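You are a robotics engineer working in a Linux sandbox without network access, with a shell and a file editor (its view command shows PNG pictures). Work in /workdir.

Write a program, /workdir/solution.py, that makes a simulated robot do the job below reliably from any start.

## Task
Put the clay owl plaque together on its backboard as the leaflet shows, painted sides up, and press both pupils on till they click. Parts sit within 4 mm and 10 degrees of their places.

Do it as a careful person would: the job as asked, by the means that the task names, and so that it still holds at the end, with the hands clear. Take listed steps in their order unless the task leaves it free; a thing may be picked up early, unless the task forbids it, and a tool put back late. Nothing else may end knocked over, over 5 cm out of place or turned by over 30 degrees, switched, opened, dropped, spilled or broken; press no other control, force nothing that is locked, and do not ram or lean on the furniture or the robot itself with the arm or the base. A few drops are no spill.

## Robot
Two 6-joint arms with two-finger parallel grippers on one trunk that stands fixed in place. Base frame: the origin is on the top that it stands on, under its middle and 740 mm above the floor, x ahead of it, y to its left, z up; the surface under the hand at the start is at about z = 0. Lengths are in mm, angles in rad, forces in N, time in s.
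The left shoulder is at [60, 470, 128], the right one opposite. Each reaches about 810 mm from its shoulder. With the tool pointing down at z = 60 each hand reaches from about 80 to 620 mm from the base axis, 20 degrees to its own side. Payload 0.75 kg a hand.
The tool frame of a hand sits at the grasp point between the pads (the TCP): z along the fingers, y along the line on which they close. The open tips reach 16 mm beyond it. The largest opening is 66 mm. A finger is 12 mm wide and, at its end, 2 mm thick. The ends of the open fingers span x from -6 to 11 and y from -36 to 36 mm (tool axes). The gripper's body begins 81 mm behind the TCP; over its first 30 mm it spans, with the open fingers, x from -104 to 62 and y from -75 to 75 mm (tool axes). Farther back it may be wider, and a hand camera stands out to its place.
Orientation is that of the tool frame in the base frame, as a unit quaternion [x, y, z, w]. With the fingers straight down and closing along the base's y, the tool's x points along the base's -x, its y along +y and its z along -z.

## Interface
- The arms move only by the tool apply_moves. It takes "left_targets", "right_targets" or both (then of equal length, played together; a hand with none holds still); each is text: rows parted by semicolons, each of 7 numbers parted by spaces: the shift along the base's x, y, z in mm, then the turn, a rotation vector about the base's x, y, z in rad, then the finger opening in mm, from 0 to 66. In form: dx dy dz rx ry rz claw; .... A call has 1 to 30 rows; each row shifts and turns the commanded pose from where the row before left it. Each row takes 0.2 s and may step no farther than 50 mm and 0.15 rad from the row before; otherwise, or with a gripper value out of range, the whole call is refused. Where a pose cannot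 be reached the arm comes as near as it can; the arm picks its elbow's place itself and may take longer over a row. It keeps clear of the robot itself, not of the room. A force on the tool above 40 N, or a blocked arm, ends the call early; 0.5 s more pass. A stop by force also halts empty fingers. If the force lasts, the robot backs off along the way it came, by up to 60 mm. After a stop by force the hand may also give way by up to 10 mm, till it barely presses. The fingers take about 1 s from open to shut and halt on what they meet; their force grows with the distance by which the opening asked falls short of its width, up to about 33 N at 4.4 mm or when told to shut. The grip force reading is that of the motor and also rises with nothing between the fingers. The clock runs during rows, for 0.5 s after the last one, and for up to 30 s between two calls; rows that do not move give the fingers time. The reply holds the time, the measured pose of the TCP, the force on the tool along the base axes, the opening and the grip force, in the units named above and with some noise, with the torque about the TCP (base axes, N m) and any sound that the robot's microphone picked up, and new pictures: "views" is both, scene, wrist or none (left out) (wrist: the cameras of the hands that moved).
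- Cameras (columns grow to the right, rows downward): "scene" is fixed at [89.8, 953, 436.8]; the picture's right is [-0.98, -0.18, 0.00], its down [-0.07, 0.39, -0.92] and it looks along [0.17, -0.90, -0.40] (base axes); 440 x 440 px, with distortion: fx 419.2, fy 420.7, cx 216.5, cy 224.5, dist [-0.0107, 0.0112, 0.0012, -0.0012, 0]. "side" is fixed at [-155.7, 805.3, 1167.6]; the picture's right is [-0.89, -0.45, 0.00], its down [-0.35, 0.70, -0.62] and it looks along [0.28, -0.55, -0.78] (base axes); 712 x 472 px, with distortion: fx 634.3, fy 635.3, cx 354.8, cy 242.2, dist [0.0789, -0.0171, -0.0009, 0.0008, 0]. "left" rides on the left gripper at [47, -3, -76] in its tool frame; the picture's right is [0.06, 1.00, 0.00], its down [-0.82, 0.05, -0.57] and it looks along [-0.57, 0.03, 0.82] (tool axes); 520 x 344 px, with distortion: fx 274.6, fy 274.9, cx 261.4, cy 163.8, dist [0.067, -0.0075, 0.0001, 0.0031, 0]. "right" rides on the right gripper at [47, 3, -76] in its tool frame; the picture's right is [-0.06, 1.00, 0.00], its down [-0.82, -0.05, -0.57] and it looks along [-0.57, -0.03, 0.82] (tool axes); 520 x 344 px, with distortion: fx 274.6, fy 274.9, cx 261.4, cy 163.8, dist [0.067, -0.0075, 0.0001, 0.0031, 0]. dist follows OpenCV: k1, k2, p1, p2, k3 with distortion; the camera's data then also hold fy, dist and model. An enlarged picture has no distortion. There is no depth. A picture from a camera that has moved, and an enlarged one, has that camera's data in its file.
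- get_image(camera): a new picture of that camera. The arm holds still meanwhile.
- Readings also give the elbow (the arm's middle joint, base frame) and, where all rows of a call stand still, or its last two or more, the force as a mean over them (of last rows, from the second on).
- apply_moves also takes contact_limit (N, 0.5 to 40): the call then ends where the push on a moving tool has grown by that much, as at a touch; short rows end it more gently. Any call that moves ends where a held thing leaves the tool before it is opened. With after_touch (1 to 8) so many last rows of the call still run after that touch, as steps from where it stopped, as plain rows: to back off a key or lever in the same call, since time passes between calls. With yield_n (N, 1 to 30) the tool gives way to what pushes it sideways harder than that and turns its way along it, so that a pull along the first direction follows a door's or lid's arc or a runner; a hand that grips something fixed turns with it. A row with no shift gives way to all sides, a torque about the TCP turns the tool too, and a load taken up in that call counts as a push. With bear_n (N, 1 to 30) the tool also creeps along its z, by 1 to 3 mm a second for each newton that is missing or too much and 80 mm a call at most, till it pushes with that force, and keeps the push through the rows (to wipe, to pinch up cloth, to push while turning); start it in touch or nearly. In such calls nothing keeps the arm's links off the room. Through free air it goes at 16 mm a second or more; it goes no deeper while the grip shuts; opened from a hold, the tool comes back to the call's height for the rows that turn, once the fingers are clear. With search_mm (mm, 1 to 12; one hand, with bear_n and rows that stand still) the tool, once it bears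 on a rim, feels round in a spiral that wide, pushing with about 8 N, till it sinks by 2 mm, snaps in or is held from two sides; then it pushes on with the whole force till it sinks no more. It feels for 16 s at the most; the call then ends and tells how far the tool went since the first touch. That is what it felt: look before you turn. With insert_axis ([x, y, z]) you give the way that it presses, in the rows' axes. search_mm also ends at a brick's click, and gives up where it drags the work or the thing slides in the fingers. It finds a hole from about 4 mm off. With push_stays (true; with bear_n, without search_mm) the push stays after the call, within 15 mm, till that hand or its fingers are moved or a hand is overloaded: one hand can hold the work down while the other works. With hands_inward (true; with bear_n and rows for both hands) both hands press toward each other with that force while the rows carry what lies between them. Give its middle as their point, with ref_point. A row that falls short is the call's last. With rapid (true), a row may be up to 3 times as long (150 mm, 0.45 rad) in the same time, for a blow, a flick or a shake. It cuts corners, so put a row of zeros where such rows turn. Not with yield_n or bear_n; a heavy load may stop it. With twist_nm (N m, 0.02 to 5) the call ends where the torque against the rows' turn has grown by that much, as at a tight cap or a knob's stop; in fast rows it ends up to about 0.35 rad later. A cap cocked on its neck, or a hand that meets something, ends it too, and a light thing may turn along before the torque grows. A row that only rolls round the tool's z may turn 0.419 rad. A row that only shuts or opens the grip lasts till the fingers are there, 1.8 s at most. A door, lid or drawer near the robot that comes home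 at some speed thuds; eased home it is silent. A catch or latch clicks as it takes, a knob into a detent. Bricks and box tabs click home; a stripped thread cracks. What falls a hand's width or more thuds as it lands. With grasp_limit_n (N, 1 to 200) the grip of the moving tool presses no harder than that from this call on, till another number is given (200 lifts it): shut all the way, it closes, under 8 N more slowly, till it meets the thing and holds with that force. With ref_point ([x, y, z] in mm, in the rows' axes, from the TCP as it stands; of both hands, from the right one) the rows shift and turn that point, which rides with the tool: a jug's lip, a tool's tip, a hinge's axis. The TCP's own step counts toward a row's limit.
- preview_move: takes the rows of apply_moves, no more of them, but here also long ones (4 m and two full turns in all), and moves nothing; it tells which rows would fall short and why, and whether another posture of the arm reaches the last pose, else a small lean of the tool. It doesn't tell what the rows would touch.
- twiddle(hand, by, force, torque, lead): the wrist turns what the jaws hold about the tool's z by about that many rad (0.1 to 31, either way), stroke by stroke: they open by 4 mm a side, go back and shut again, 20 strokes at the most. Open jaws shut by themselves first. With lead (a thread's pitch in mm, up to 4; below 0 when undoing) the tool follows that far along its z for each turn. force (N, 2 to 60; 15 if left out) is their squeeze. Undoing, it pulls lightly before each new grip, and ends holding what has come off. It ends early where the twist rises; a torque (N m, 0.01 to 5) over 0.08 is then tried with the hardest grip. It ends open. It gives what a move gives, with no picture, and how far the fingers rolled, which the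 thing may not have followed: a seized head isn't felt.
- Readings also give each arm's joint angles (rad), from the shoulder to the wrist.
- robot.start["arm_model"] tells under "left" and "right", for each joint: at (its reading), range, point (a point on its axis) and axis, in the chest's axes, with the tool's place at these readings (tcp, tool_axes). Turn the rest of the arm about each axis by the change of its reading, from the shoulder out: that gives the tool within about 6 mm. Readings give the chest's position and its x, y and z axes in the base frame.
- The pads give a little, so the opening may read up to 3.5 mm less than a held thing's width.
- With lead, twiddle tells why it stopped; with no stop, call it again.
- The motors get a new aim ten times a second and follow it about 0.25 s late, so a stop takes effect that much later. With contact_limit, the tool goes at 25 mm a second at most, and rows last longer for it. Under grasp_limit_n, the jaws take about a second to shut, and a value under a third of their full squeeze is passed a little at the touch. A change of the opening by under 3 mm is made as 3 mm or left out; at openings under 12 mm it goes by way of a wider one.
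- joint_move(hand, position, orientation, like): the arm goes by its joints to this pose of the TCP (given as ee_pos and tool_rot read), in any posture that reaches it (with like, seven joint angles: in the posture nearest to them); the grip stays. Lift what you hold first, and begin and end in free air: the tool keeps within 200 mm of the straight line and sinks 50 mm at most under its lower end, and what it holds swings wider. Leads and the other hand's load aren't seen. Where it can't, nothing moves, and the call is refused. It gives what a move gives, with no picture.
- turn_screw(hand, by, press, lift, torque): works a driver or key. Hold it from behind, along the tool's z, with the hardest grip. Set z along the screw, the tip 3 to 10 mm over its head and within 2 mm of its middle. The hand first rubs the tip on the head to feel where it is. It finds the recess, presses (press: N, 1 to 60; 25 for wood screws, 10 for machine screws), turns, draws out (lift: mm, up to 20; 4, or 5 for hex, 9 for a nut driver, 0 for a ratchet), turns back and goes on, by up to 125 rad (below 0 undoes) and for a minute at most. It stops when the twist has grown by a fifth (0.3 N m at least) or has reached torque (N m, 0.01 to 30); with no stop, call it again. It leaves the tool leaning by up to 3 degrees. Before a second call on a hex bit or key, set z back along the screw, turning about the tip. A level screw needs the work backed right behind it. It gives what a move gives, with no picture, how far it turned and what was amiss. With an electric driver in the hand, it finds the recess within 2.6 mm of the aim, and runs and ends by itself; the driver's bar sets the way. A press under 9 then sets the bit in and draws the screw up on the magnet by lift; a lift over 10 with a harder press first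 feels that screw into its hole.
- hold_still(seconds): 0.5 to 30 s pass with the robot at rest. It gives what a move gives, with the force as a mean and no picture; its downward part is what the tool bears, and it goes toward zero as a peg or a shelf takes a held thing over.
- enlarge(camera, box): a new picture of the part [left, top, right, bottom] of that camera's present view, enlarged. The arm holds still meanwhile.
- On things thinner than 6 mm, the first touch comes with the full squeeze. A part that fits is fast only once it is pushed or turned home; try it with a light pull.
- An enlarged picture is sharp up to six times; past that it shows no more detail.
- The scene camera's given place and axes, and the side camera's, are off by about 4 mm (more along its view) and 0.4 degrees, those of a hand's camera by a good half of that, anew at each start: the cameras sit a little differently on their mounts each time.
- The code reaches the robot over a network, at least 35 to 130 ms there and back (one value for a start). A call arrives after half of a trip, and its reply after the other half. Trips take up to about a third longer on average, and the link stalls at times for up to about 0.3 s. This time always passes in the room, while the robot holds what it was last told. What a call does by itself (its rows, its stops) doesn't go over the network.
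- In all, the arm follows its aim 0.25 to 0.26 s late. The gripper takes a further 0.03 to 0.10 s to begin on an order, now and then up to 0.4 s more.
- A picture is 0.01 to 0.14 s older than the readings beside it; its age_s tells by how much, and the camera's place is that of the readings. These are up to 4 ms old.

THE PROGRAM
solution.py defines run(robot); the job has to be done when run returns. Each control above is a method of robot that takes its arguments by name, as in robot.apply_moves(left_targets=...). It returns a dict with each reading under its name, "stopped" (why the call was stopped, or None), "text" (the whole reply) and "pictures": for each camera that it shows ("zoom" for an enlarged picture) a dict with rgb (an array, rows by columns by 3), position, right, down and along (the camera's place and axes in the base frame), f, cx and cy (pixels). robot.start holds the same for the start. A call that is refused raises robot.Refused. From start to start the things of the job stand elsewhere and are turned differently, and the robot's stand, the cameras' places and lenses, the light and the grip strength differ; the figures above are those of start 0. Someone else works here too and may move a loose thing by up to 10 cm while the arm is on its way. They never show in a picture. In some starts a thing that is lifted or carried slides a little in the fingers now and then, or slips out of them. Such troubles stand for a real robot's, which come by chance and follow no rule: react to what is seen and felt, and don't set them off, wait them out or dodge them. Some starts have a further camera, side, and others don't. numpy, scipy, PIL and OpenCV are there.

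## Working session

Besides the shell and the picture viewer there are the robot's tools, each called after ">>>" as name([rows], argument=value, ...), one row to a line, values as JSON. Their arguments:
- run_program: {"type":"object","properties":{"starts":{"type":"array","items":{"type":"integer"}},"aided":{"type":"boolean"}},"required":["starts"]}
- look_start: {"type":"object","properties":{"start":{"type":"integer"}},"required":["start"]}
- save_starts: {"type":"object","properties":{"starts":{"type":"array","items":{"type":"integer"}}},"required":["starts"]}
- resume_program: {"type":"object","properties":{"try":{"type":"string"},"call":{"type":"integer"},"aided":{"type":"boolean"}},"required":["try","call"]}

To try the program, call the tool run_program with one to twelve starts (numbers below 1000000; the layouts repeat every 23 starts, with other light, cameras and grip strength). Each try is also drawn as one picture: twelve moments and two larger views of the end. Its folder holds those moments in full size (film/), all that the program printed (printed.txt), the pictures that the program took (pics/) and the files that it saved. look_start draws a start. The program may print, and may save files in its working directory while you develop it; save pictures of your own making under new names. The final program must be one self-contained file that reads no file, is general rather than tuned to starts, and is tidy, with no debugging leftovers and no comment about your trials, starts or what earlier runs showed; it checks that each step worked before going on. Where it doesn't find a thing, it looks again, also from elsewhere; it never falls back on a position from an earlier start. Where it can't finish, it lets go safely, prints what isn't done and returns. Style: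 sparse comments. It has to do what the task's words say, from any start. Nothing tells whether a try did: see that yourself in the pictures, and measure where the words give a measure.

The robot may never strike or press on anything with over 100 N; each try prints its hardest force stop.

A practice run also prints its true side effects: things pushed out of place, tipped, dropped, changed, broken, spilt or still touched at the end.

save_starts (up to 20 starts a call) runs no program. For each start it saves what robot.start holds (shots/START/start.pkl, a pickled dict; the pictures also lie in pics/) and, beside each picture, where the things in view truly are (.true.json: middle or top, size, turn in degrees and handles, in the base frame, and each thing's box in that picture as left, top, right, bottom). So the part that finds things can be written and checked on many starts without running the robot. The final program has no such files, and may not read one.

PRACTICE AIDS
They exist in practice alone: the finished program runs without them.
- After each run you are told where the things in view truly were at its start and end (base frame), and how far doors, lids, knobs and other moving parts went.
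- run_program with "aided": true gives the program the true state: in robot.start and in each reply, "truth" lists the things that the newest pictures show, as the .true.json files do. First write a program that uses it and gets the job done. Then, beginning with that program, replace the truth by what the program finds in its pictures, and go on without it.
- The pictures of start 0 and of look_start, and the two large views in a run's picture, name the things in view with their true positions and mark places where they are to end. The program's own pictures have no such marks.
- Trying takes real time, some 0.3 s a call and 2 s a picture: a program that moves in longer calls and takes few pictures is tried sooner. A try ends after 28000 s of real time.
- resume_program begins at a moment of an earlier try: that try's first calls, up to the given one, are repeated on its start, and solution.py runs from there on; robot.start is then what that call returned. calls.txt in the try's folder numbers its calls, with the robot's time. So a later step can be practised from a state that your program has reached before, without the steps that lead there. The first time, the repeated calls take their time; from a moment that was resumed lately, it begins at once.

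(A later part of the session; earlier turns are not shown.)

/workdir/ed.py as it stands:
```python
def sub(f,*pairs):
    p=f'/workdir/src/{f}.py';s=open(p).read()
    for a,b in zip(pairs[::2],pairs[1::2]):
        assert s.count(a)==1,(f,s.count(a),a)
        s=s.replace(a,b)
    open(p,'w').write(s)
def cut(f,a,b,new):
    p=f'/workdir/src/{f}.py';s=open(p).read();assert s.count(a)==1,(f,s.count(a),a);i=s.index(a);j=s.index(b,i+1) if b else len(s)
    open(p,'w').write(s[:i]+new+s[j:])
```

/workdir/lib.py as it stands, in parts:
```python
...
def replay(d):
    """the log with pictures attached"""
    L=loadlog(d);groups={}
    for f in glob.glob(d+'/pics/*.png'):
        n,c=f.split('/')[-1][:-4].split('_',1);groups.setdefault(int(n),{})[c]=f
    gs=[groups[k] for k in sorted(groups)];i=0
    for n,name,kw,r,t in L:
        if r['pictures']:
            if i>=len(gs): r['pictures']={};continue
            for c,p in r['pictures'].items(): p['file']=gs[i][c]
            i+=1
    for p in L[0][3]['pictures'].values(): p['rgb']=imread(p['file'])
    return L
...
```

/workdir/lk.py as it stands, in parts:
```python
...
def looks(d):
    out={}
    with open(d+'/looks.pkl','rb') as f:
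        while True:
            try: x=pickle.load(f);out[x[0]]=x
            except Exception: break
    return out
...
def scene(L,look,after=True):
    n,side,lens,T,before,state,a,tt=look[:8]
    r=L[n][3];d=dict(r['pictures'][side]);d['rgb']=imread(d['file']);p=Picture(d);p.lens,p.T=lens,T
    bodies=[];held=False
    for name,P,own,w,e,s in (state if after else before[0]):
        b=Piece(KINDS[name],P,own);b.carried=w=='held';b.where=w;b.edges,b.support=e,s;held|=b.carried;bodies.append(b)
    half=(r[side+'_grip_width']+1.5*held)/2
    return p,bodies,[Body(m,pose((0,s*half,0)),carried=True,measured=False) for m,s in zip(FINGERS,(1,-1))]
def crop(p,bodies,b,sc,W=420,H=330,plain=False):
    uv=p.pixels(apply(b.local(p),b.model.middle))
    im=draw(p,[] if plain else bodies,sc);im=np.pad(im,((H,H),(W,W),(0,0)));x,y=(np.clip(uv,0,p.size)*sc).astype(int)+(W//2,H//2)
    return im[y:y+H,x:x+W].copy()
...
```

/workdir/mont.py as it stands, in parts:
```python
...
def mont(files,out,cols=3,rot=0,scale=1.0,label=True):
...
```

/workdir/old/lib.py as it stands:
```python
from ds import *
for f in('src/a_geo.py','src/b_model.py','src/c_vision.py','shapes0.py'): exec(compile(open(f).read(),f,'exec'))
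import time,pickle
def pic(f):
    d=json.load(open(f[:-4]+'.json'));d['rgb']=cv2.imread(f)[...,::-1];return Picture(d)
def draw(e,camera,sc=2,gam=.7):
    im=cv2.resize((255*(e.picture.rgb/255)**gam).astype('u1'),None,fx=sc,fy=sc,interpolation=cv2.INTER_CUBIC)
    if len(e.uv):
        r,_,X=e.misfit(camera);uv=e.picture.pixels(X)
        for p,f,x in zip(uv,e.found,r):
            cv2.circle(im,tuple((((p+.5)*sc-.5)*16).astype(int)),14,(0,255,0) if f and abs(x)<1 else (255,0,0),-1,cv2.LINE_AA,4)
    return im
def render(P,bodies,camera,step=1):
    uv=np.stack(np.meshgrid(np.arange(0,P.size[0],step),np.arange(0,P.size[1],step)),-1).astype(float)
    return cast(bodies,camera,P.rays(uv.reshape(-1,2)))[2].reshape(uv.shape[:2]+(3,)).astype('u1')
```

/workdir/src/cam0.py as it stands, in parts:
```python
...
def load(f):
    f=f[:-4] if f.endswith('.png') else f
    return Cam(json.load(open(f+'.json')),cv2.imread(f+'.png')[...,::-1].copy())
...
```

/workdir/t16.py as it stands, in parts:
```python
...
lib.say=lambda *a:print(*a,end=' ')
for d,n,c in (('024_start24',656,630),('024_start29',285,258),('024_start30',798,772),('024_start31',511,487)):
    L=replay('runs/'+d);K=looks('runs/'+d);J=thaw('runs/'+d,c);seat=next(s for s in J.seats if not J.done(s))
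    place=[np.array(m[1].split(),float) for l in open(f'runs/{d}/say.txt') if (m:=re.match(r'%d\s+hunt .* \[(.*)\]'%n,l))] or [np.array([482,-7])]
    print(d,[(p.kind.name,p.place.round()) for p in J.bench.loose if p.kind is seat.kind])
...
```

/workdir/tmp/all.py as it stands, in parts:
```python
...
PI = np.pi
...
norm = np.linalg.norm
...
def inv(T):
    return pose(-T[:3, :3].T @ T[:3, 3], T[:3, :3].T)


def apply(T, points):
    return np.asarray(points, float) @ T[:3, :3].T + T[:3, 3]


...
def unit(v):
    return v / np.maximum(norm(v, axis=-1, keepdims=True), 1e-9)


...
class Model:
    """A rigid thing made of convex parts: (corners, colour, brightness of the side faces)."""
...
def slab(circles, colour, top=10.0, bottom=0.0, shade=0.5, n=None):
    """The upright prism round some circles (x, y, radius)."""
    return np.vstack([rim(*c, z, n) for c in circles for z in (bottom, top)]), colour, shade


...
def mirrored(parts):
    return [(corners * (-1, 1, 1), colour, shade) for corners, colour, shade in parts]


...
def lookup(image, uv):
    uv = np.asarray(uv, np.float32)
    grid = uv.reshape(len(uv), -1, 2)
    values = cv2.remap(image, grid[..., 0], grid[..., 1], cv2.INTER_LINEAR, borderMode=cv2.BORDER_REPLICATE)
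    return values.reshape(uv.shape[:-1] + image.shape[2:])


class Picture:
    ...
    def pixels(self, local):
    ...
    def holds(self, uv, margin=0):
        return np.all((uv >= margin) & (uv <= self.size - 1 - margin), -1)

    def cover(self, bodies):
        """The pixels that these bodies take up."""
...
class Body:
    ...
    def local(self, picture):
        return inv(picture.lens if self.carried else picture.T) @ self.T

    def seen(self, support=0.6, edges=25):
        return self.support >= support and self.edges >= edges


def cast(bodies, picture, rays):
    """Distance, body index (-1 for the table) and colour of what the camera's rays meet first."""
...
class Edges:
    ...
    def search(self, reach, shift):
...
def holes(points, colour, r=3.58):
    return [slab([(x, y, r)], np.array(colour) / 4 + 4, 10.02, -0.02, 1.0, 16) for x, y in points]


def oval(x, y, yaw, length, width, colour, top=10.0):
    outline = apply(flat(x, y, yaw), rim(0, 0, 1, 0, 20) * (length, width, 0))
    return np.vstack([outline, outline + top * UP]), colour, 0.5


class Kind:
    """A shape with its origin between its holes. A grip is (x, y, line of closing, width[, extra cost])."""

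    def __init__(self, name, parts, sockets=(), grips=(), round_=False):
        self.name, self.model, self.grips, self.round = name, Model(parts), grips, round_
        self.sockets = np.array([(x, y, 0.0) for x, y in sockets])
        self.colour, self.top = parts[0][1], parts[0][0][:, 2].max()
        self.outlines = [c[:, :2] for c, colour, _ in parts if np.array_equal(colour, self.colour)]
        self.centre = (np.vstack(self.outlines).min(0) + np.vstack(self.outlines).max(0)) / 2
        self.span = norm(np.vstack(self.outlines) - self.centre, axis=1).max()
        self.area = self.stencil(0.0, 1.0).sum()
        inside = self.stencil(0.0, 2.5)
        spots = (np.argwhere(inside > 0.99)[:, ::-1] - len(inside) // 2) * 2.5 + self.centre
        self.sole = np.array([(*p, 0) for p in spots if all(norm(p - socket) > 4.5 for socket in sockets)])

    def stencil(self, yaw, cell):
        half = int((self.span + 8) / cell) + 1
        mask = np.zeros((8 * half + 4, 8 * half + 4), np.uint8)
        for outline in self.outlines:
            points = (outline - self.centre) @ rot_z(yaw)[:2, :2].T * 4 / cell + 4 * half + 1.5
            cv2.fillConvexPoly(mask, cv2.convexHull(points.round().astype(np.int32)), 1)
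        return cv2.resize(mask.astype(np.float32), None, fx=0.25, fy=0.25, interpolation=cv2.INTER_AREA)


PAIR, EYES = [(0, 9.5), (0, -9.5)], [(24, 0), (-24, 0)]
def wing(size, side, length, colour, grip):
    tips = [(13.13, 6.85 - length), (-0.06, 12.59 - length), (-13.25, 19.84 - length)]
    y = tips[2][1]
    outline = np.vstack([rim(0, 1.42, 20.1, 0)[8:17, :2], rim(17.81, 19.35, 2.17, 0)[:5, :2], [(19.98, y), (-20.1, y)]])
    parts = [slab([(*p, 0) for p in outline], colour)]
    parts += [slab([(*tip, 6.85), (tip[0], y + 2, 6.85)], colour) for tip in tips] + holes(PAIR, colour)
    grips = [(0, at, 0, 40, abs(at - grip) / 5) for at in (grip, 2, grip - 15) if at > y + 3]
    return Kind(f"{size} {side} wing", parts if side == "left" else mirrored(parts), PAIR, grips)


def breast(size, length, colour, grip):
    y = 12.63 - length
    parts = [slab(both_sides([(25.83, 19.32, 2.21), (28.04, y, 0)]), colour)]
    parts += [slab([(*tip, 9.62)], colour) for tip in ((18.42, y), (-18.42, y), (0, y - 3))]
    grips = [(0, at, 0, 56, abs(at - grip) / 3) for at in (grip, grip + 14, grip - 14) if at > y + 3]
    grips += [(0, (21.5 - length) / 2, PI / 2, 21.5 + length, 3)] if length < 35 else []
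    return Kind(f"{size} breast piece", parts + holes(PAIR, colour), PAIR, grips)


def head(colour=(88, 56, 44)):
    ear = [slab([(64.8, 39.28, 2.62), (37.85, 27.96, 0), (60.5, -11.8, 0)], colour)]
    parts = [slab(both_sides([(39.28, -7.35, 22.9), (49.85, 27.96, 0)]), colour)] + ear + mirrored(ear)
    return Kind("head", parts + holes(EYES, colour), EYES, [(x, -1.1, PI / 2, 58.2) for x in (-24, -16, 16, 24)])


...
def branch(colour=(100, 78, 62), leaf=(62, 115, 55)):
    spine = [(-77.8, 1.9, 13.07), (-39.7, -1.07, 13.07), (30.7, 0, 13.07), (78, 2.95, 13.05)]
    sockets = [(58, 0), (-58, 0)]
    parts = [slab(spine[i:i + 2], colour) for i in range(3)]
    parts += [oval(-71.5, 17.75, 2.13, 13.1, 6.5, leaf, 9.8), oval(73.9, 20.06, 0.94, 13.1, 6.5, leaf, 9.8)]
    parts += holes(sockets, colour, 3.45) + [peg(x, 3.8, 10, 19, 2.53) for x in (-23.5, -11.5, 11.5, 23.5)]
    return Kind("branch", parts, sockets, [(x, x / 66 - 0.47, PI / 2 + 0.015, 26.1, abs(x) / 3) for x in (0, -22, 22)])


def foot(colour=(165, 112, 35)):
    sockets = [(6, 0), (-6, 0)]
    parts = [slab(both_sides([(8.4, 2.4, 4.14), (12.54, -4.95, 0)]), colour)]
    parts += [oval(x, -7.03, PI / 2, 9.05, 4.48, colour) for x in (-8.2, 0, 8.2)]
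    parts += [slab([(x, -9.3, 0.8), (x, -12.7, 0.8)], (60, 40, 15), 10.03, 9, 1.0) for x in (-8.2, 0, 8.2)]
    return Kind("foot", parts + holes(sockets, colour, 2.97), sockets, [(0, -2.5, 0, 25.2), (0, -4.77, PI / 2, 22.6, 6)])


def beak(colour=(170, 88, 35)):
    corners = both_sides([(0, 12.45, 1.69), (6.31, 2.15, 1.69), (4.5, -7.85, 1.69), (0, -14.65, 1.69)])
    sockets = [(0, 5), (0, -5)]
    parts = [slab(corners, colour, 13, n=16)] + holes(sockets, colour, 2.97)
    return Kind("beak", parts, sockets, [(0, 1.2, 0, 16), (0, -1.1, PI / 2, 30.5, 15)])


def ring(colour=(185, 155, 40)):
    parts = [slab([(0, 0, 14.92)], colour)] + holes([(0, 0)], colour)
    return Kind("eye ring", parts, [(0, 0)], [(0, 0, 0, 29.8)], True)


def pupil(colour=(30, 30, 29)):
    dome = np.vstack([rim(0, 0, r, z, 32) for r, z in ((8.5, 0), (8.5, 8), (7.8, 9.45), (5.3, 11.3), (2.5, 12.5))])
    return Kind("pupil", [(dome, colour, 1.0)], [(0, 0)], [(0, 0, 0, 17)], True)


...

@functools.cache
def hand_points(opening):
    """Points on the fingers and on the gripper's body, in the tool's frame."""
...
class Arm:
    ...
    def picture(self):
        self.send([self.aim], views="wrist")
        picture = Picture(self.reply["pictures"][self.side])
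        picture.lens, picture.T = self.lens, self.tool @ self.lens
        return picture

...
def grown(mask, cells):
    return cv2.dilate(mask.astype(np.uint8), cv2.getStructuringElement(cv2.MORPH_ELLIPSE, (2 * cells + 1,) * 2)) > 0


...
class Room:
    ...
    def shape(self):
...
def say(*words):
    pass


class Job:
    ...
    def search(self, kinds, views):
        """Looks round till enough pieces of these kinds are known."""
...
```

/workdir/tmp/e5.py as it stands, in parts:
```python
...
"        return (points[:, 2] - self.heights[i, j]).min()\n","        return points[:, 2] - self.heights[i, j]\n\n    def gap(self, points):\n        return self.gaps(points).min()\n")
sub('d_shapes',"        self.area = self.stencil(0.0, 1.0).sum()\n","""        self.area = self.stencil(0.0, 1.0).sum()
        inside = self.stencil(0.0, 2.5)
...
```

View /workdir/tmp/a.png

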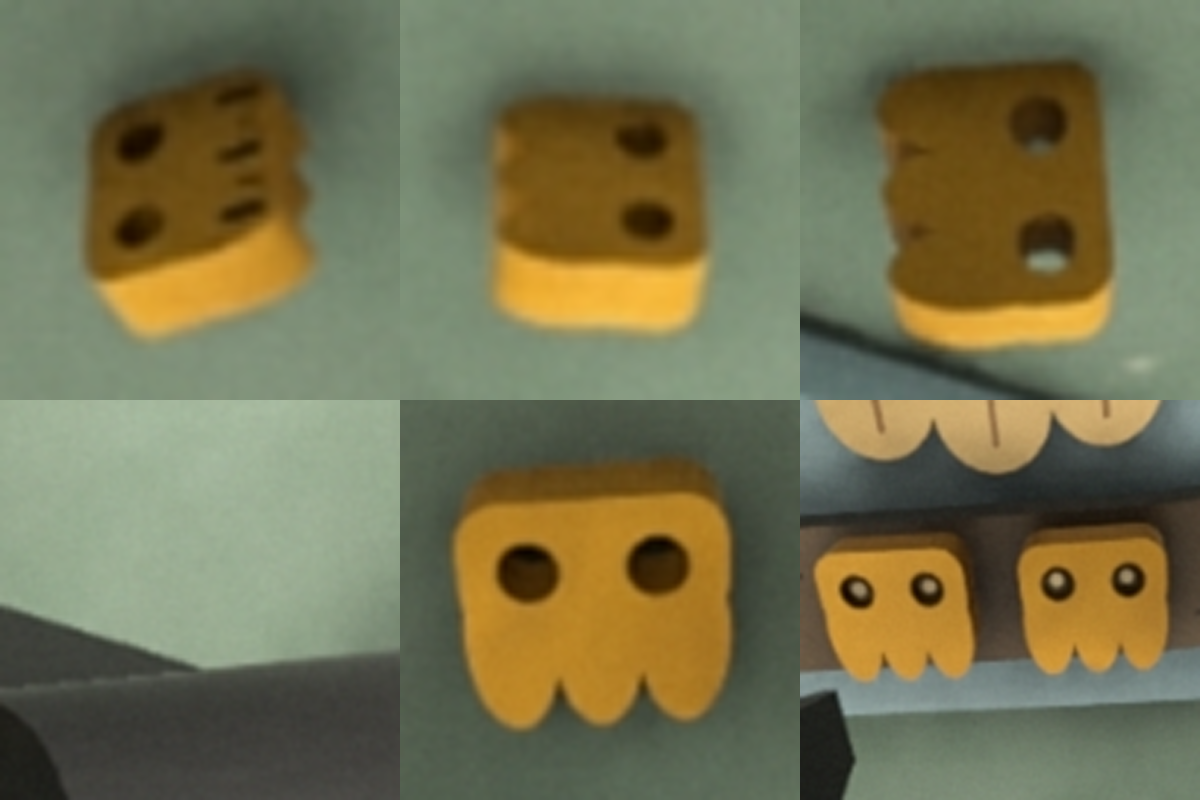

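```bash
cd /workdir && cat > t14.py <<'EOF'
from lk import *
import re
ims=[]
for d in ('025_start26','025_start27','025_start28','025_start46','025_start47','025_start52','023_start9','023_start10','023_start11','023_start25','024_start30','024_start31'):
    L=replay('runs/'+d);K=looks('runs/'+d);lines=open(f'runs/{d}/say.txt').read().splitlines()
    for i,l in enumerate(lines):
        if re.search('== seat (8|9) ',l):
            j=next(j for j in range(i,len(lines)) if 'gripped' in lines[j]);n=max(k for k in K if k<int(lines[j].split()[0]))
            p,bs,f=scene(L,K[n]);b=min([b for b in bs if b.kind.name=='foot'],key=lambda b:norm(b.local(p)[:3,3]))
            im=crop(p,bs+f,b,2.5,200,200,True);cv2.putText(im,f'{d} {n}',(4,14),0,.45,(255,255,0));ims.append(im)
mont(ims,'tmp/a.png',8)
EOF
python3 t14.py; ls start0/pics tmp | head -80
```

```text
start0/pics:
000_left.json
000_left.png
000_right.json
000_right.png
000_scene.json
000_scene.png
000_side.json
000_side.png

tmp:
a.png
all.py
b.png
ba_000_0.png
ba_001_0.png
ba_002_1.png
ba_003_1.png
ba_004_0.png
ba_005_0.png
ba_006_0.png
ba_007_0.png
ba_008_0.png
ba_009_0.png
ba_010_0.png
ba_011_0.png
ba_012_0.png
ba_013_0.png
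ba_014_0.png
ba_015_0.png
ba_016_0.png
ba_017_0.png
ba_018_0.png
ba_019_0.png
ba_020_0.png
ba_021_0.png
ba_022_0.png
ba_023_0.png
ba_024_1.png
ba_025_0.png
ba_026_1.png
ba_027_0.png
ba_028_1.png
ba_029_0.png
ba_030_1.png
ba_031_0.png
ba_032_1.png
ba_033_0.png
ba_034_1.png
ba_035_0.png
ba_036_1.png
ba_037_0.png
ba_038_1.png
ba_039_0.png
ba_040_0.png
ba_041_1.png
ba_042_0.png
ba_043_1.png
ba_044_0.png
ba_045_1.png
ba_046_0.png
ba_047_1.png
ba_048_0.png
ba_049_1.png
ba_050_0.png
ba_051_1.png
ba_052_0.png
ba_053_1.png
ba_054_0.png
ba_055_0.png
ba_056_1.png
ba_057_0.png
ba_058_1.png
ba_059_0.png
ba_060_1.png
ba_061_0.png
ba_062_1.png
ba_063_0.png
ba_064_1.png
ba_065_0.png
```

View /workdir/tmp/a.png

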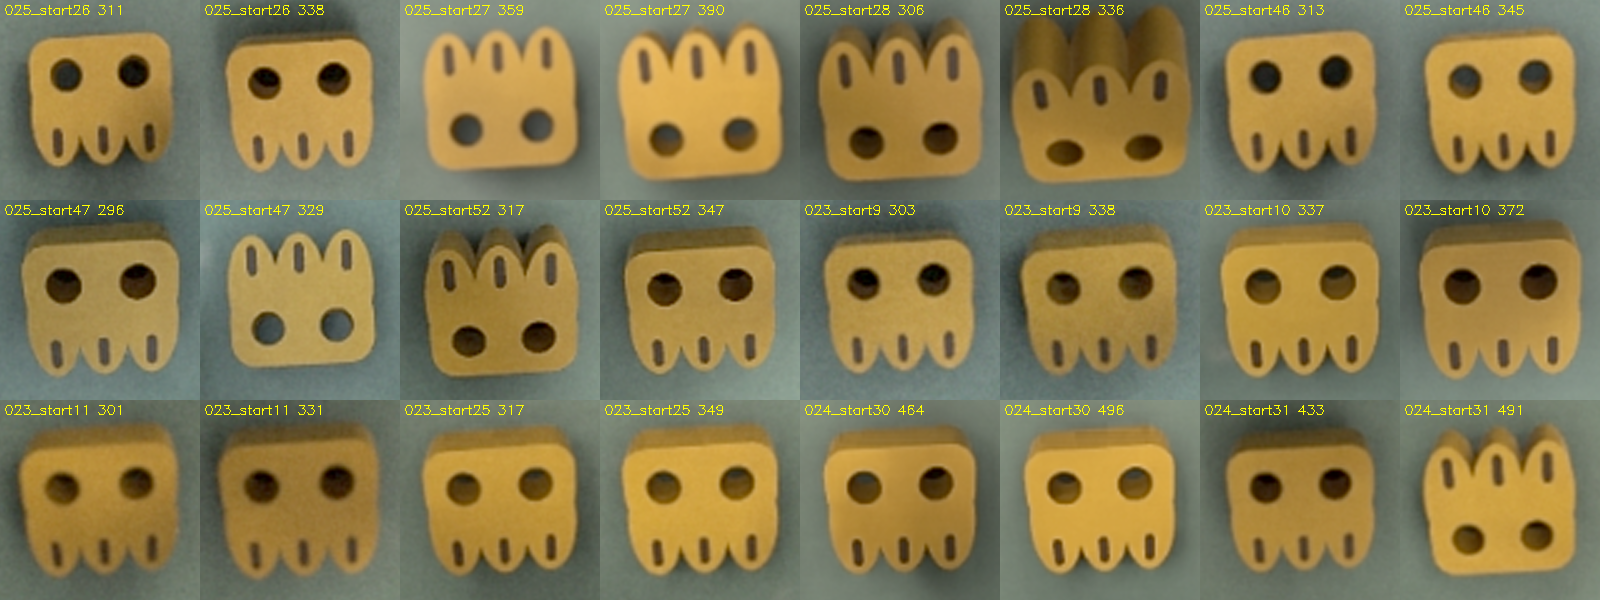

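```bash
cd /workdir && awk '$1>=428 && $1<=487' runs/024_start31/say.txt | grep -v -e look -e approach | cut -c1-120; cat > t17.py <<'EOF'
# mean rectified top views of the pieces
from lk import *
import re
acc={};S=6
for d in ('025_start26','025_start27','025_start28','025_start46','025_start47','025_start52','023_start9','023_start10','023_start11','023_start25'):
    L=replay('runs/'+d);K=looks('runs/'+d);name=None
    for l in open(f'runs/{d}/say.txt'):
        if '== seat' in l: name=' '.join(l.split()[4:-2])
        if 'gripped' in l:
            for n in sorted(k for k in K if k<int(l.split()[0]))[-2:]:
                p,bs,f=scene(L,K[n]);c=[b for b in bs if b.kind.name==name and b.where=='loose']
                if not c: continue
                b=min(c,key=lambda b:norm(b.local(p)[:3,3]));k=b.kind;pts=np.vstack(k.outlines);lo,hi=np.floor(pts.min(0))-2,np.ceil(pts.max(0))+2
                g=np.stack(np.meshgrid(np.arange(lo[0],hi[0],1/S),np.arange(hi[1],lo[1],-1/S)),-1)
                uv=p.pixels(apply(b.local(p),np.dstack([g,np.full(g.shape[:2],k.top)])))
                ok=p.holds(uv,2)&(lookup(grown(p.cover(f),4).astype('f4'),uv)<.01);im=lookup(p.rgb,uv)
                a=acc.setdefault(name,[0,0,lo,hi]);a[0]=a[0]+im*ok[...,None];a[1]=a[1]+ok
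out={n:(a[0]/np.maximum(a[1],1)[...,None],a[2],a[3]) for n,a in acc.items()};pickle.dump(out,open('tmp/tops.pkl','wb'))
W=np.zeros((1180,1700,3),'u1');x=y=h=0
for n,(im,lo,hi) in sorted(out.items(),key=lambda t:-t[1][0].shape[0]):
    im=cv2.resize((255*(im/255)**.75).astype('u1'),None,fx=4/S,fy=4/S,interpolation=cv2.INTER_AREA)
    if x+im.shape[1]>1700: x=0;y+=h;h=0
    W[y:y+im.shape[0],x:x+im.shape[1]]=im;x+=im.shape[1]+4;h=max(h,im.shape[0]+4)
cv2.imwrite('tmp/a.png',W[:y+h,:,::-1])
EOF
python3 t17.py
```

```text
429 foot 0.1 right tilt 0 open 45.0 
441   gripped 23.5 of 25.2 miss [ 0.1 -0.6  0.7]
443   hold [ 0.1 -0.2  0.1  0.6  0.1  0.4] 97 0.99
445   hold [-0.2  0.   0.3 -0.1  0.  -0. ] 103 0.99
449   SETBACK forced drop
450   dropped foot [181. -49. 106.]
452   hunt foot [184. -49.]
454   found foot [132. -66.] 0.95 1.36
454 foot 0.1 right tilt 0 open 45.0 
466   gripped 23.5 of 25.2 miss [-0.   0.5  0.9]
468   hold [ 0.2 -0.   0.2 -0.4  1.1  0.2] 104 0.99
471   hold [ 0.1 -0.  -0.2  0.1  0.   0.1] 113 0.97
474   hold [ 0.  -0.  -0.1  0.1 -0.3  0. ] 114 0.98
479   sunk True drop 0.0 [ 0.3 -0.3  0.2  0.1 -0.4 -0.2] 6.0
480   hold [-0.1  0.   0.  -0.2 -0.4 -0. ] 107 0.97
484   seated [-0.2 -0.4  0.4  0.1 -0.2 -0.1] 103 0.53
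484   lost sight of foot 103
487   seated [-0.3 -0.6  0.4  0.2 -0.3  0.2] 43 0.6
487 == seat 9 foot t 860.8
487 foot 0.1 right tilt 0 open 45.0 
```

View /workdir/tmp/a.png

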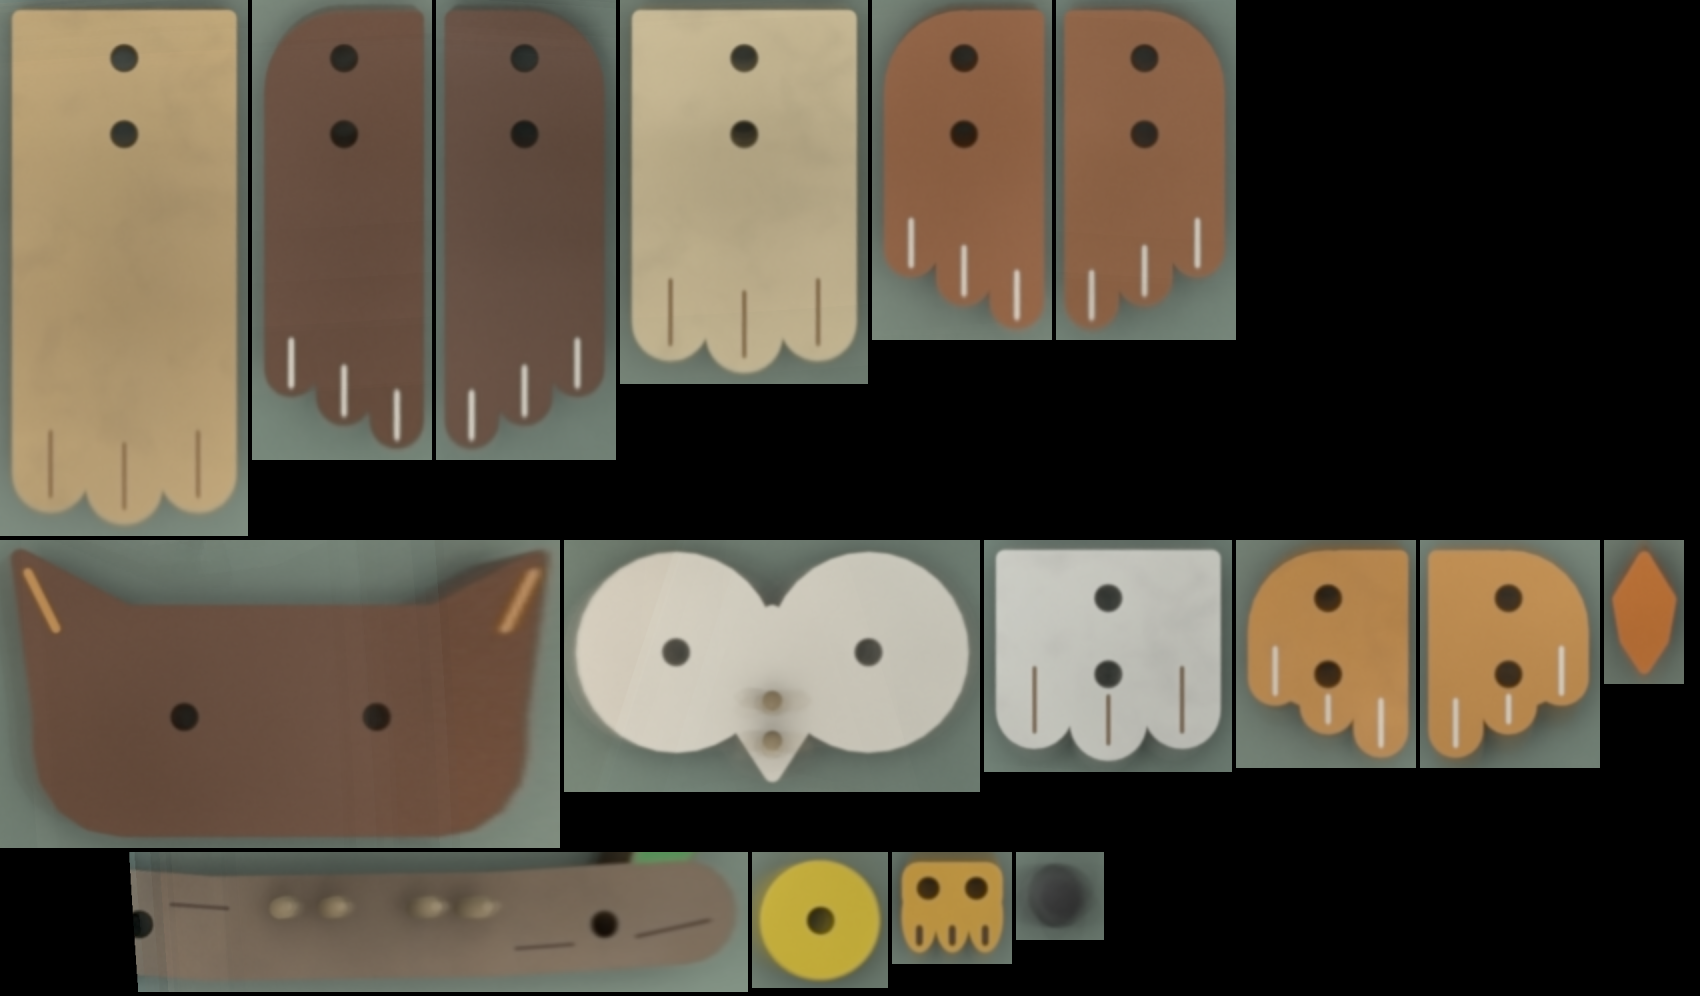

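```bash
cd /workdir && cat > t14.py <<'EOF'
import pickle,numpy as np,cv2
T=pickle.load(open('tmp/tops.pkl','rb'))
for n,(im,lo,hi) in T.items():
    g=np.log(im.mean(2)+8).astype('f4');r=g-cv2.medianBlur((g*40).astype('u1'),31)/40
    k,lab,st,c=cv2.connectedComponentsWithStats((abs(r)>.13).astype('u1'))
    print(n,[((lo[0]+x/6).round(1).item(),(hi[1]-y/6).round(1).item(),round(s[2]/6),round(s[3]/6)) for (x,y),s in zip(c[1:],st[1:].tolist()) if 100<s[4]<2500 and s[4]>.15*s[2]*s[3]])
EOF
python3 t14.py
```

```text
long left wing [(-0.1, 9.6, 7, 8), (-0.0, -9.7, 7, 8), (-13.3, -66.6, 3, 14), (-0.1, -73.6, 3, 14), (13.1, -79.6, 3, 14), (-13.7, -74.3, 6, 2), (5.6, -80.7, 2, 3), (-0.3, -81.4, 5, 2), (13.2, -87.1, 6, 2)]
long right wing [(-0.1, 9.7, 7, 7), (0.0, -9.5, 7, 8), (13.3, -66.6, 3, 14), (0.1, -73.5, 3, 14), (-13.2, -79.6, 3, 14), (13.6, -74.3, 5, 2), (0.5, -81.5, 4, 1), (-13.2, -87.2, 6, 2)]
long breast piece [(-27.0, 20.5, 3, 2), (27.1, 20.5, 3, 3), (0.0, 9.8, 8, 8), (-0.0, -9.4, 8, 8), (18.4, -91.9, 1, 17), (-18.4, -91.8, 1, 17), (0.0, -95.0, 1, 17), (-9.9, -100.4, 2, 3), (9.9, -100.4, 2, 3)]
branch [(-59.7, 14.4, 4, 8), (63.7, 16.2, 3, 3), (56.5, 16.0, 6, 2), (-59.1, 3.4, 2, 6), (-43.3, 4.5, 15, 2), (-20.0, 3.9, 3, 4), (-8.0, 4.0, 6, 4), (16.6, 4.4, 5, 3), (29.0, 4.1, 3, 3), (-57.0, -1.2, 5, 10), (58.0, -0.1, 8, 7), (75.2, -1.0, 19, 5), (43.1, -5.5, 15, 2)]
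head [(-59.6, 28.9, 10, 17), (59.7, 28.6, 10, 17), (65.1, 33.2, 2, 6), (-23.9, -0.2, 8, 8), (24.4, -0.1, 8, 8)]
medium left wing [(4.9, 22.1, 26, 3), (-0.1, 9.5, 7, 8), (-0.0, -9.5, 8, 8), (-13.3, -36.7, 2, 14), (-0.1, -43.7, 2, 14), (13.2, -49.7, 2, 14)]
medium right wing [(0.1, 9.5, 7, 8), (0.1, -9.4, 7, 8), (13.3, -36.7, 2, 14), (0.1, -43.7, 2, 14), (-13.2, -49.7, 2, 14)]
medium breast piece [(-27.0, 20.6, 3, 3), (27.0, 20.6, 3, 3), (0.0, 9.6, 8, 8), (0.0, -9.3, 8, 8), (-18.5, -54.1, 2, 17), (18.5, -54.0, 2, 17), (0.0, -57.0, 2, 17), (-9.9, -62.6, 2, 4), (9.9, -62.6, 2, 4)]
foot [(-11.0, 5.0, 4, 4), (-6.0, 0.0, 6, 6), (6.0, 0.0, 6, 6), (-8.2, -11.7, 2, 5), (-0.0, -11.6, 2, 5), (8.2, -11.7, 2, 6), (-4.1, -13.4, 2, 4), (4.1, -13.4, 2, 5), (-8.6, -13.8, 6, 5), (0.0, -14.1, 6, 5), (8.5, -13.8, 6, 5)]
face [(-0.0, 12.4, 6, 2), (-24.0, -0.0, 7, 8), (24.0, 0.0, 8, 8), (0.3, -11.3, 5, 5), (0.2, -21.3, 5, 5), (-9.3, -21.5, 3, 2), (9.2, -21.4, 3, 2), (0.0, -31.6, 5, 2)]
short left wing [(-0.1, 9.7, 8, 8), (-13.3, -8.7, 2, 13), (-0.1, -9.4, 7, 8), (-0.0, -18.2, 2, 8), (13.2, -21.7, 2, 13), (-8.6, -17.3, 4, 3), (5.5, -23.1, 2, 4)]
short right wing [(0.0, 9.5, 7, 8), (13.3, -8.7, 2, 13), (0.0, -9.5, 7, 8), (0.0, -18.2, 2, 8), (-13.2, -21.7, 2, 13), (8.4, -17.3, 3, 3), (-5.4, -23.7, 2, 6)]
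short breast piece [(-27.0, 20.6, 3, 3), (27.0, 20.6, 3, 3), (0.0, 9.6, 8, 8), (0.0, -9.4, 8, 7), (-18.4, -15.9, 2, 17), (18.5, -15.9, 2, 17), (0.0, -20.9, 2, 13), (-9.9, -25.1, 3, 5), (9.7, -25.4, 4, 6), (-13.7, -26.7, 5, 3), (6.1, -28.7, 6, 4)]
beak [(0.0, 13.4, 4, 2)]
eye ring [(-0.2, 0.1, 7, 7)]
pupil []
```

```bash
cd /workdir && cat > tmp/e2.py <<'EOF'
from ed import *
sub('d_shapes',
'''    """A shape with its origin between its holes. A grip is (x, y, line of closing, width[, extra cost])."""

    def __init__(self, name, parts, sockets=(), grips=(), round_=False):
        self.name, self.model, self.grips, self.round = name, Model(parts), grips, round_
''','''    """A shape with its origin between its holes.

    A grip is (x, y, line of closing, width[, extra cost]). A mark, which only one face has, is (x, y, z) and a step
    (dx, dy) from there to the plain clay beside it.
    """

    def __init__(self, name, parts, sockets=(), grips=(), marks=(), round_=False):
        self.name, self.model, self.grips, self.marks, self.round = name, Model(parts), grips, marks, round_
''',
'''    return Kind(f"{size} {side} wing", parts if side == "left" else mirrored(parts), PAIR, grips)''',
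'''    marks = [(x if side == "left" else -x, y, 10, 3, 0) for x, y in tips]
    return Kind(f"{size} {side} wing", parts if side == "left" else mirrored(parts), PAIR, grips, marks)''',
'''    parts += [slab([(*tip, 9.62)], colour) for tip in ((18.42, y), (-18.42, y), (0, y - 3))]
''','''    tips = [(18.42, y), (-18.42, y), (0, y - 3)]
    parts += [slab([(*tip, 9.62)], colour) for tip in tips]
''',
'''parts + holes(PAIR, colour), PAIR, grips)''','''parts + holes(PAIR, colour), PAIR, grips, [(*tip, 10, 3, 0) for tip in tips])''',
'''    return Kind("head", parts + holes(EYES, colour), EYES, [(x, -1.1, PI / 2, 58.2) for x in (-24, -16, 16, 24)])''',
'''    grips = [(x, -1.1, PI / 2, 58.2) for x in (-24, -16, 16, 24)]
    return Kind("head", parts + holes(EYES, colour), EYES, grips, [(59.6 * s, 28.8, 10, 2.9 * s, -1.4) for s in (1, -1)])''',
'''    return Kind("branch", parts, sockets, [(x, x / 66 - 0.47, PI / 2 + 0.015, 26.1, abs(x) / 3) for x in (0, -22, 22)])''',
'''    grips = [(x, x / 66 - 0.47, PI / 2 + 0.015, 26.1, abs(x) / 3) for x in (0, -22, 22)]
    return Kind("branch", parts, sockets, grips, [(-43.3, 4.5, 10, 0, 3), (43.1, -5.5, 10, 0, 3)])''',
'''    parts += [oval(x, -7.03, PI / 2, 9.05, 4.48, colour) for x in (-8.2, 0, 8.2)]
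    parts += [slab([(x, -9.3, 0.8), (x, -12.7, 0.8)], (60, 40, 15), 10.03, 9, 1.0) for x in (-8.2, 0, 8.2)]
    return Kind("foot", parts + holes(sockets, colour, 2.97), sockets, [(0, -2.5, 0, 25.2), (0, -4.77, PI / 2, 22.6, 6)])''',
'''    parts += [oval(x, -7.03, PI / 2, 9.05, 4.48, colour) for x in toes] + holes(sockets, colour, 2.97)
    grips = [(0, -2.5, 0, 25.2), (0, -4.77, PI / 2, 22.6, 6)]
    return Kind("foot", parts, sockets, grips, [(x, -11, 10, 2.2, 0) for x in toes])''',
'''    sockets = [(6, 0), (-6, 0)]
''','''    sockets, toes = [(6, 0), (-6, 0)], (-8.2, 0, 8.2)
''',
'''    return Kind("beak", parts, sockets, [(0, 1.2, 0, 16), (0, -1.1, PI / 2, 30.5, 15)])''',
'''    grips = [(0, 1.2, 0, 16), (0, -1.1, PI / 2, 30.5, 15)]
    return Kind("beak", parts, sockets, grips, [(*hole, 0, 4.5, 0) for hole in sockets])''',
'''[(0, 0, 0, 29.8)], True)''','''[(0, 0, 0, 29.8)], round_=True)''',
'''[(0, 0, 0, 17)], True)''','''[(0, 0, 0, 17)], round_=True)''')
sub('g_find',
'''@functools.cache
def stencils''','''def upended(picture, piece, others):
    """Whether the marks that a picture shows, or lacks, tell that a piece is the other way up than its pose says."""
    L, ridges = piece.local(picture), []
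    camera = inv(L)[:3, 3]
    level = piece.kind.top * (camera[2] > 0)
    across, along = np.meshgrid(np.linspace(-1.4, 1.4, 15), (-0.4, 0, 0.4))
    for x, y, z, dx, dy in piece.kind.marks:
        X = apply(L, np.dstack([x + across * dx - along * dy, y + across * dy + along * dx, level + 0 * along]))
        uv = picture.pixels(X)
        if picture.holds(uv, 2).all() and norm(uv[1, 12] - uv[1, 7]) > RES and abs(camera[2]) > 0.45 * norm(X[1, 7]):
            if not cast([piece] + others, picture, unit(X[1, 2:13:5]))[1].any():
                line = lookup(picture.tones, uv)[..., 0].mean(0)
                a, b = line[5:10] - line[:5], line[5:10] - line[10:]
                ridges.append(np.max(np.minimum(abs(a), abs(b)) * (a * b > 0)))
                say(piece.kind.name, ridges[-1], norm(uv[1, 12] - uv[1, 7]))
    return bool(ridges) and (max(ridges) < 0.02 if z == level else min(ridges) > 0.05)


RES = 1.0


@functools.cache
def stencils''')
EOF
PYTHONPATH=. python3 tmp/e2.py && cat > t18.py <<'EOF'
from lk import *
import lib
rows=[]
for d in sys.argv[2:]:
    L=replay(d);K=looks(d)
    for n in K:
        if n>=len(L) or not L[n][3]['pictures']: continue
        if not any(s[3]=='loose' and s[4]>20 and s[5]>.72 for s in K[n][5]): continue
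        p,bs,f=scene(L,K[n])
        for b in bs:
            if b.where=='loose' and b.seen(.72,20) and b.kind.marks:
                for ctl in (0,1):
                    k=b.kind;old=k.marks
                    if ctl:
                        if k.name in('beak','foot'): continue
                        k.marks=[(x+(0 if 'head'==k.name or dy else 0),y,z,dx,dy) for x,y,z,dx,dy in old]
                        k.marks=[((x-8*np.sign(x),y-14) if k.name=='head' else (x,-y) if k.name=='branch' else (x,y+17) if abs(x)>5 or 'short' not in k.name else (12,8))+(z,dx,dy) for x,y,z,dx,dy in old]
                    got=[];lib.say=lambda *a:got.append(a[1:]);upended(p,b,[o for o in bs if o is not b]+f);k.marks=old
                    if got: rows.append((d,n,k.name,ctl,np.array(got),b.support))
pickle.dump(rows,open(sys.argv[1],'wb'))
EOF
(python3 t18.py tmp/m1.pkl runs/025_* & python3 t18.py tmp/m2.pkl runs/023_* runs/022_start[678]; wait); cat > t14.py <<'EOF'
import pickle,numpy as np,collections
np.set_printoptions(suppress=True,precision=3,linewidth=200)
R=pickle.load(open('tmp/m1.pkl','rb'))+pickle.load(open('tmp/m2.pkl','rb'))
for name in ('long left','long right','medium left','short left','short right','long breast','medium breast','short breast','head','branch','foot','beak'):
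    for lo,hi in ((1,2.2),(2.2,3.2),(3.2,99)):
        out=f'{name:14}{lo:4}'
        for ctl in (0,1):
            v=np.array([(g[:,0].max(),g[:,0].min()) for d,n,k,c,g,s in R if k.startswith(name) and c==ctl and lo<=g[:,1].min()<hi])
            if len(v): out+=f' | n={len(v):3} max:{np.percentile(v[:,0],(0,5,50) if not ctl and name!="beak" else (50,95,100))} min:{np.percentile(v[:,1],(0,5) if not ctl and name!="beak" else (95,100))}'
        print(out)
EOF
python3 t14.py
```

```text
long left        1
long left      2.2 | n=  4 max:[0.285 0.288 0.339] min:[0.255 0.259] | n=  4 max:[0.011 0.023 0.026] min:[0.011 0.012]
long left      3.2 | n= 37 max:[0.411 0.413 0.466] min:[0.377 0.393] | n= 44 max:[0.006 0.013 0.016] min:[0.005 0.012]
long right       1
long right     2.2 | n= 11 max:[0.217 0.262 0.377] min:[0.2   0.241] | n= 12 max:[0.006 0.016 0.017] min:[0.009 0.01 ]
long right     3.2 | n= 48 max:[0.361 0.406 0.468] min:[0.361 0.387] | n= 48 max:[0.005 0.017 0.022] min:[0.004 0.005]
medium left      1 | n=  2 max:[0.154 0.157 0.181] min:[0.135 0.138] | n=  2 max:[0.005 0.006 0.006] min:[0. 0.]
medium left    2.2 | n= 18 max:[0.158 0.169 0.199] min:[0.142 0.148] | n= 19 max:[0.004 0.014 0.015] min:[0.01  0.014]
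medium left    3.2 | n= 74 max:[0.245 0.312 0.362] min:[0.245 0.288] | n= 73 max:[0.004 0.013 0.019] min:[0.005 0.007]
short left       1 | n= 13 max:[0.044 0.051 0.09 ] min:[0.028 0.033] | n= 16 max:[0.004 0.007 0.009] min:[0.001 0.002]
short left     2.2 | n= 49 max:[0.059 0.069 0.125] min:[0.047 0.065] | n= 52 max:[0.005 0.01  0.018] min:[0.006 0.01 ]
short left     3.2 | n= 72 max:[0.132 0.146 0.217] min:[0.122 0.142] | n= 73 max:[0.004 0.01  0.012] min:[0.005 0.009]
short right      1 | n= 15 max:[0.05  0.05  0.095] min:[0.039 0.043] | n= 15 max:[0.004 0.008 0.009] min:[0.004 0.006]
short right    2.2 | n= 13 max:[0.094 0.099 0.142] min:[0.083 0.095] | n= 12 max:[0.003 0.007 0.009] min:[0.001 0.002]
short right    3.2 | n= 83 max:[0.142 0.193 0.236] min:[0.12  0.174] | n= 79 max:[0.003 0.009 0.011] min:[0.004 0.007]
long breast      1 | n=  7 max:[0.03  0.031 0.048] min:[0.024 0.025] | n=  6 max:[0.002 0.002 0.002] min:[0.002 0.002]
long breast    2.2 | n= 19 max:[0.046 0.055 0.076] min:[0.046 0.05 ] | n= 20 max:[0.002 0.004 0.005] min:[0.002 0.002]
long breast    3.2 | n= 49 max:[0.079 0.091 0.126] min:[0.078 0.081] | n= 46 max:[0.003 0.012 0.014] min:[0.002 0.006]
medium breast    1 | n= 13 max:[0.034 0.035 0.052] min:[0.03 0.03] | n= 18 max:[0.004 0.006 0.009] min:[0.006 0.006]
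medium breast  2.2 | n= 50 max:[0.06  0.068 0.093] min:[0.04  0.056] | n= 50 max:[0.004 0.007 0.01 ] min:[0.003 0.01 ]
medium breast  3.2 | n= 80 max:[0.099 0.116 0.175] min:[0.092 0.099] | n= 88 max:[0.004 0.008 0.014] min:[0.005 0.009]
short breast     1 | n= 12 max:[0.039 0.043 0.065] min:[0.021 0.033] | n= 10 max:[0.002 0.004 0.004] min:[0.001 0.001]
short breast   2.2 | n= 38 max:[0.035 0.061 0.105] min:[0.035 0.053] | n= 41 max:[0.002 0.005 0.007] min:[0.002 0.004]
short breast   3.2 | n= 72 max:[0.074 0.11  0.241] min:[0.074 0.106] | n= 67 max:[0.003 0.007 0.009] min:[0.003 0.008]
head             1 | n=  3 max:[0.133 0.134 0.143] min:[0.133 0.134] | n=  3 max:[0.002 0.003 0.003] min:[0.003 0.003]
head           2.2 | n= 17 max:[0.158 0.175 0.245] min:[0.15  0.157] | n= 14 max:[0.007 0.02  0.022] min:[0.012 0.018]
head           3.2 | n= 54 max:[0.214 0.245 0.296] min:[0.214 0.245] | n= 57 max:[0.003 0.014 0.031] min:[0.014 0.031]
branch           1 | n=  2 max:[0.039 0.042 0.062] min:[0.039 0.042] | n=  2 max:[0.004 0.007 0.007] min:[0.007 0.007]
branch         2.2 | n= 24 max:[0.039 0.043 0.066] min:[0.033 0.036] | n= 24 max:[0.003 0.009 0.013] min:[0.007 0.009]
branch         3.2 | n= 48 max:[0.077 0.082 0.122] min:[0.049 0.077] | n= 49 max:[0.003 0.014 0.02 ] min:[0.012 0.02 ]
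foot             1 | n= 28 max:[0.005 0.017 0.106] min:[0. 0.]
foot           2.2 | n= 14 max:[0.16  0.183 0.24 ] min:[0.16  0.164]
foot           3.2 | n= 90 max:[0.274 0.316 0.385] min:[0.257 0.293]
beak             1
beak           2.2 | n= 58 max:[0.005 0.015 0.028] min:[0.009 0.013]
beak           3.2 | n=155 max:[0.009 0.029 0.04 ] min:[0.012 0.019]
```

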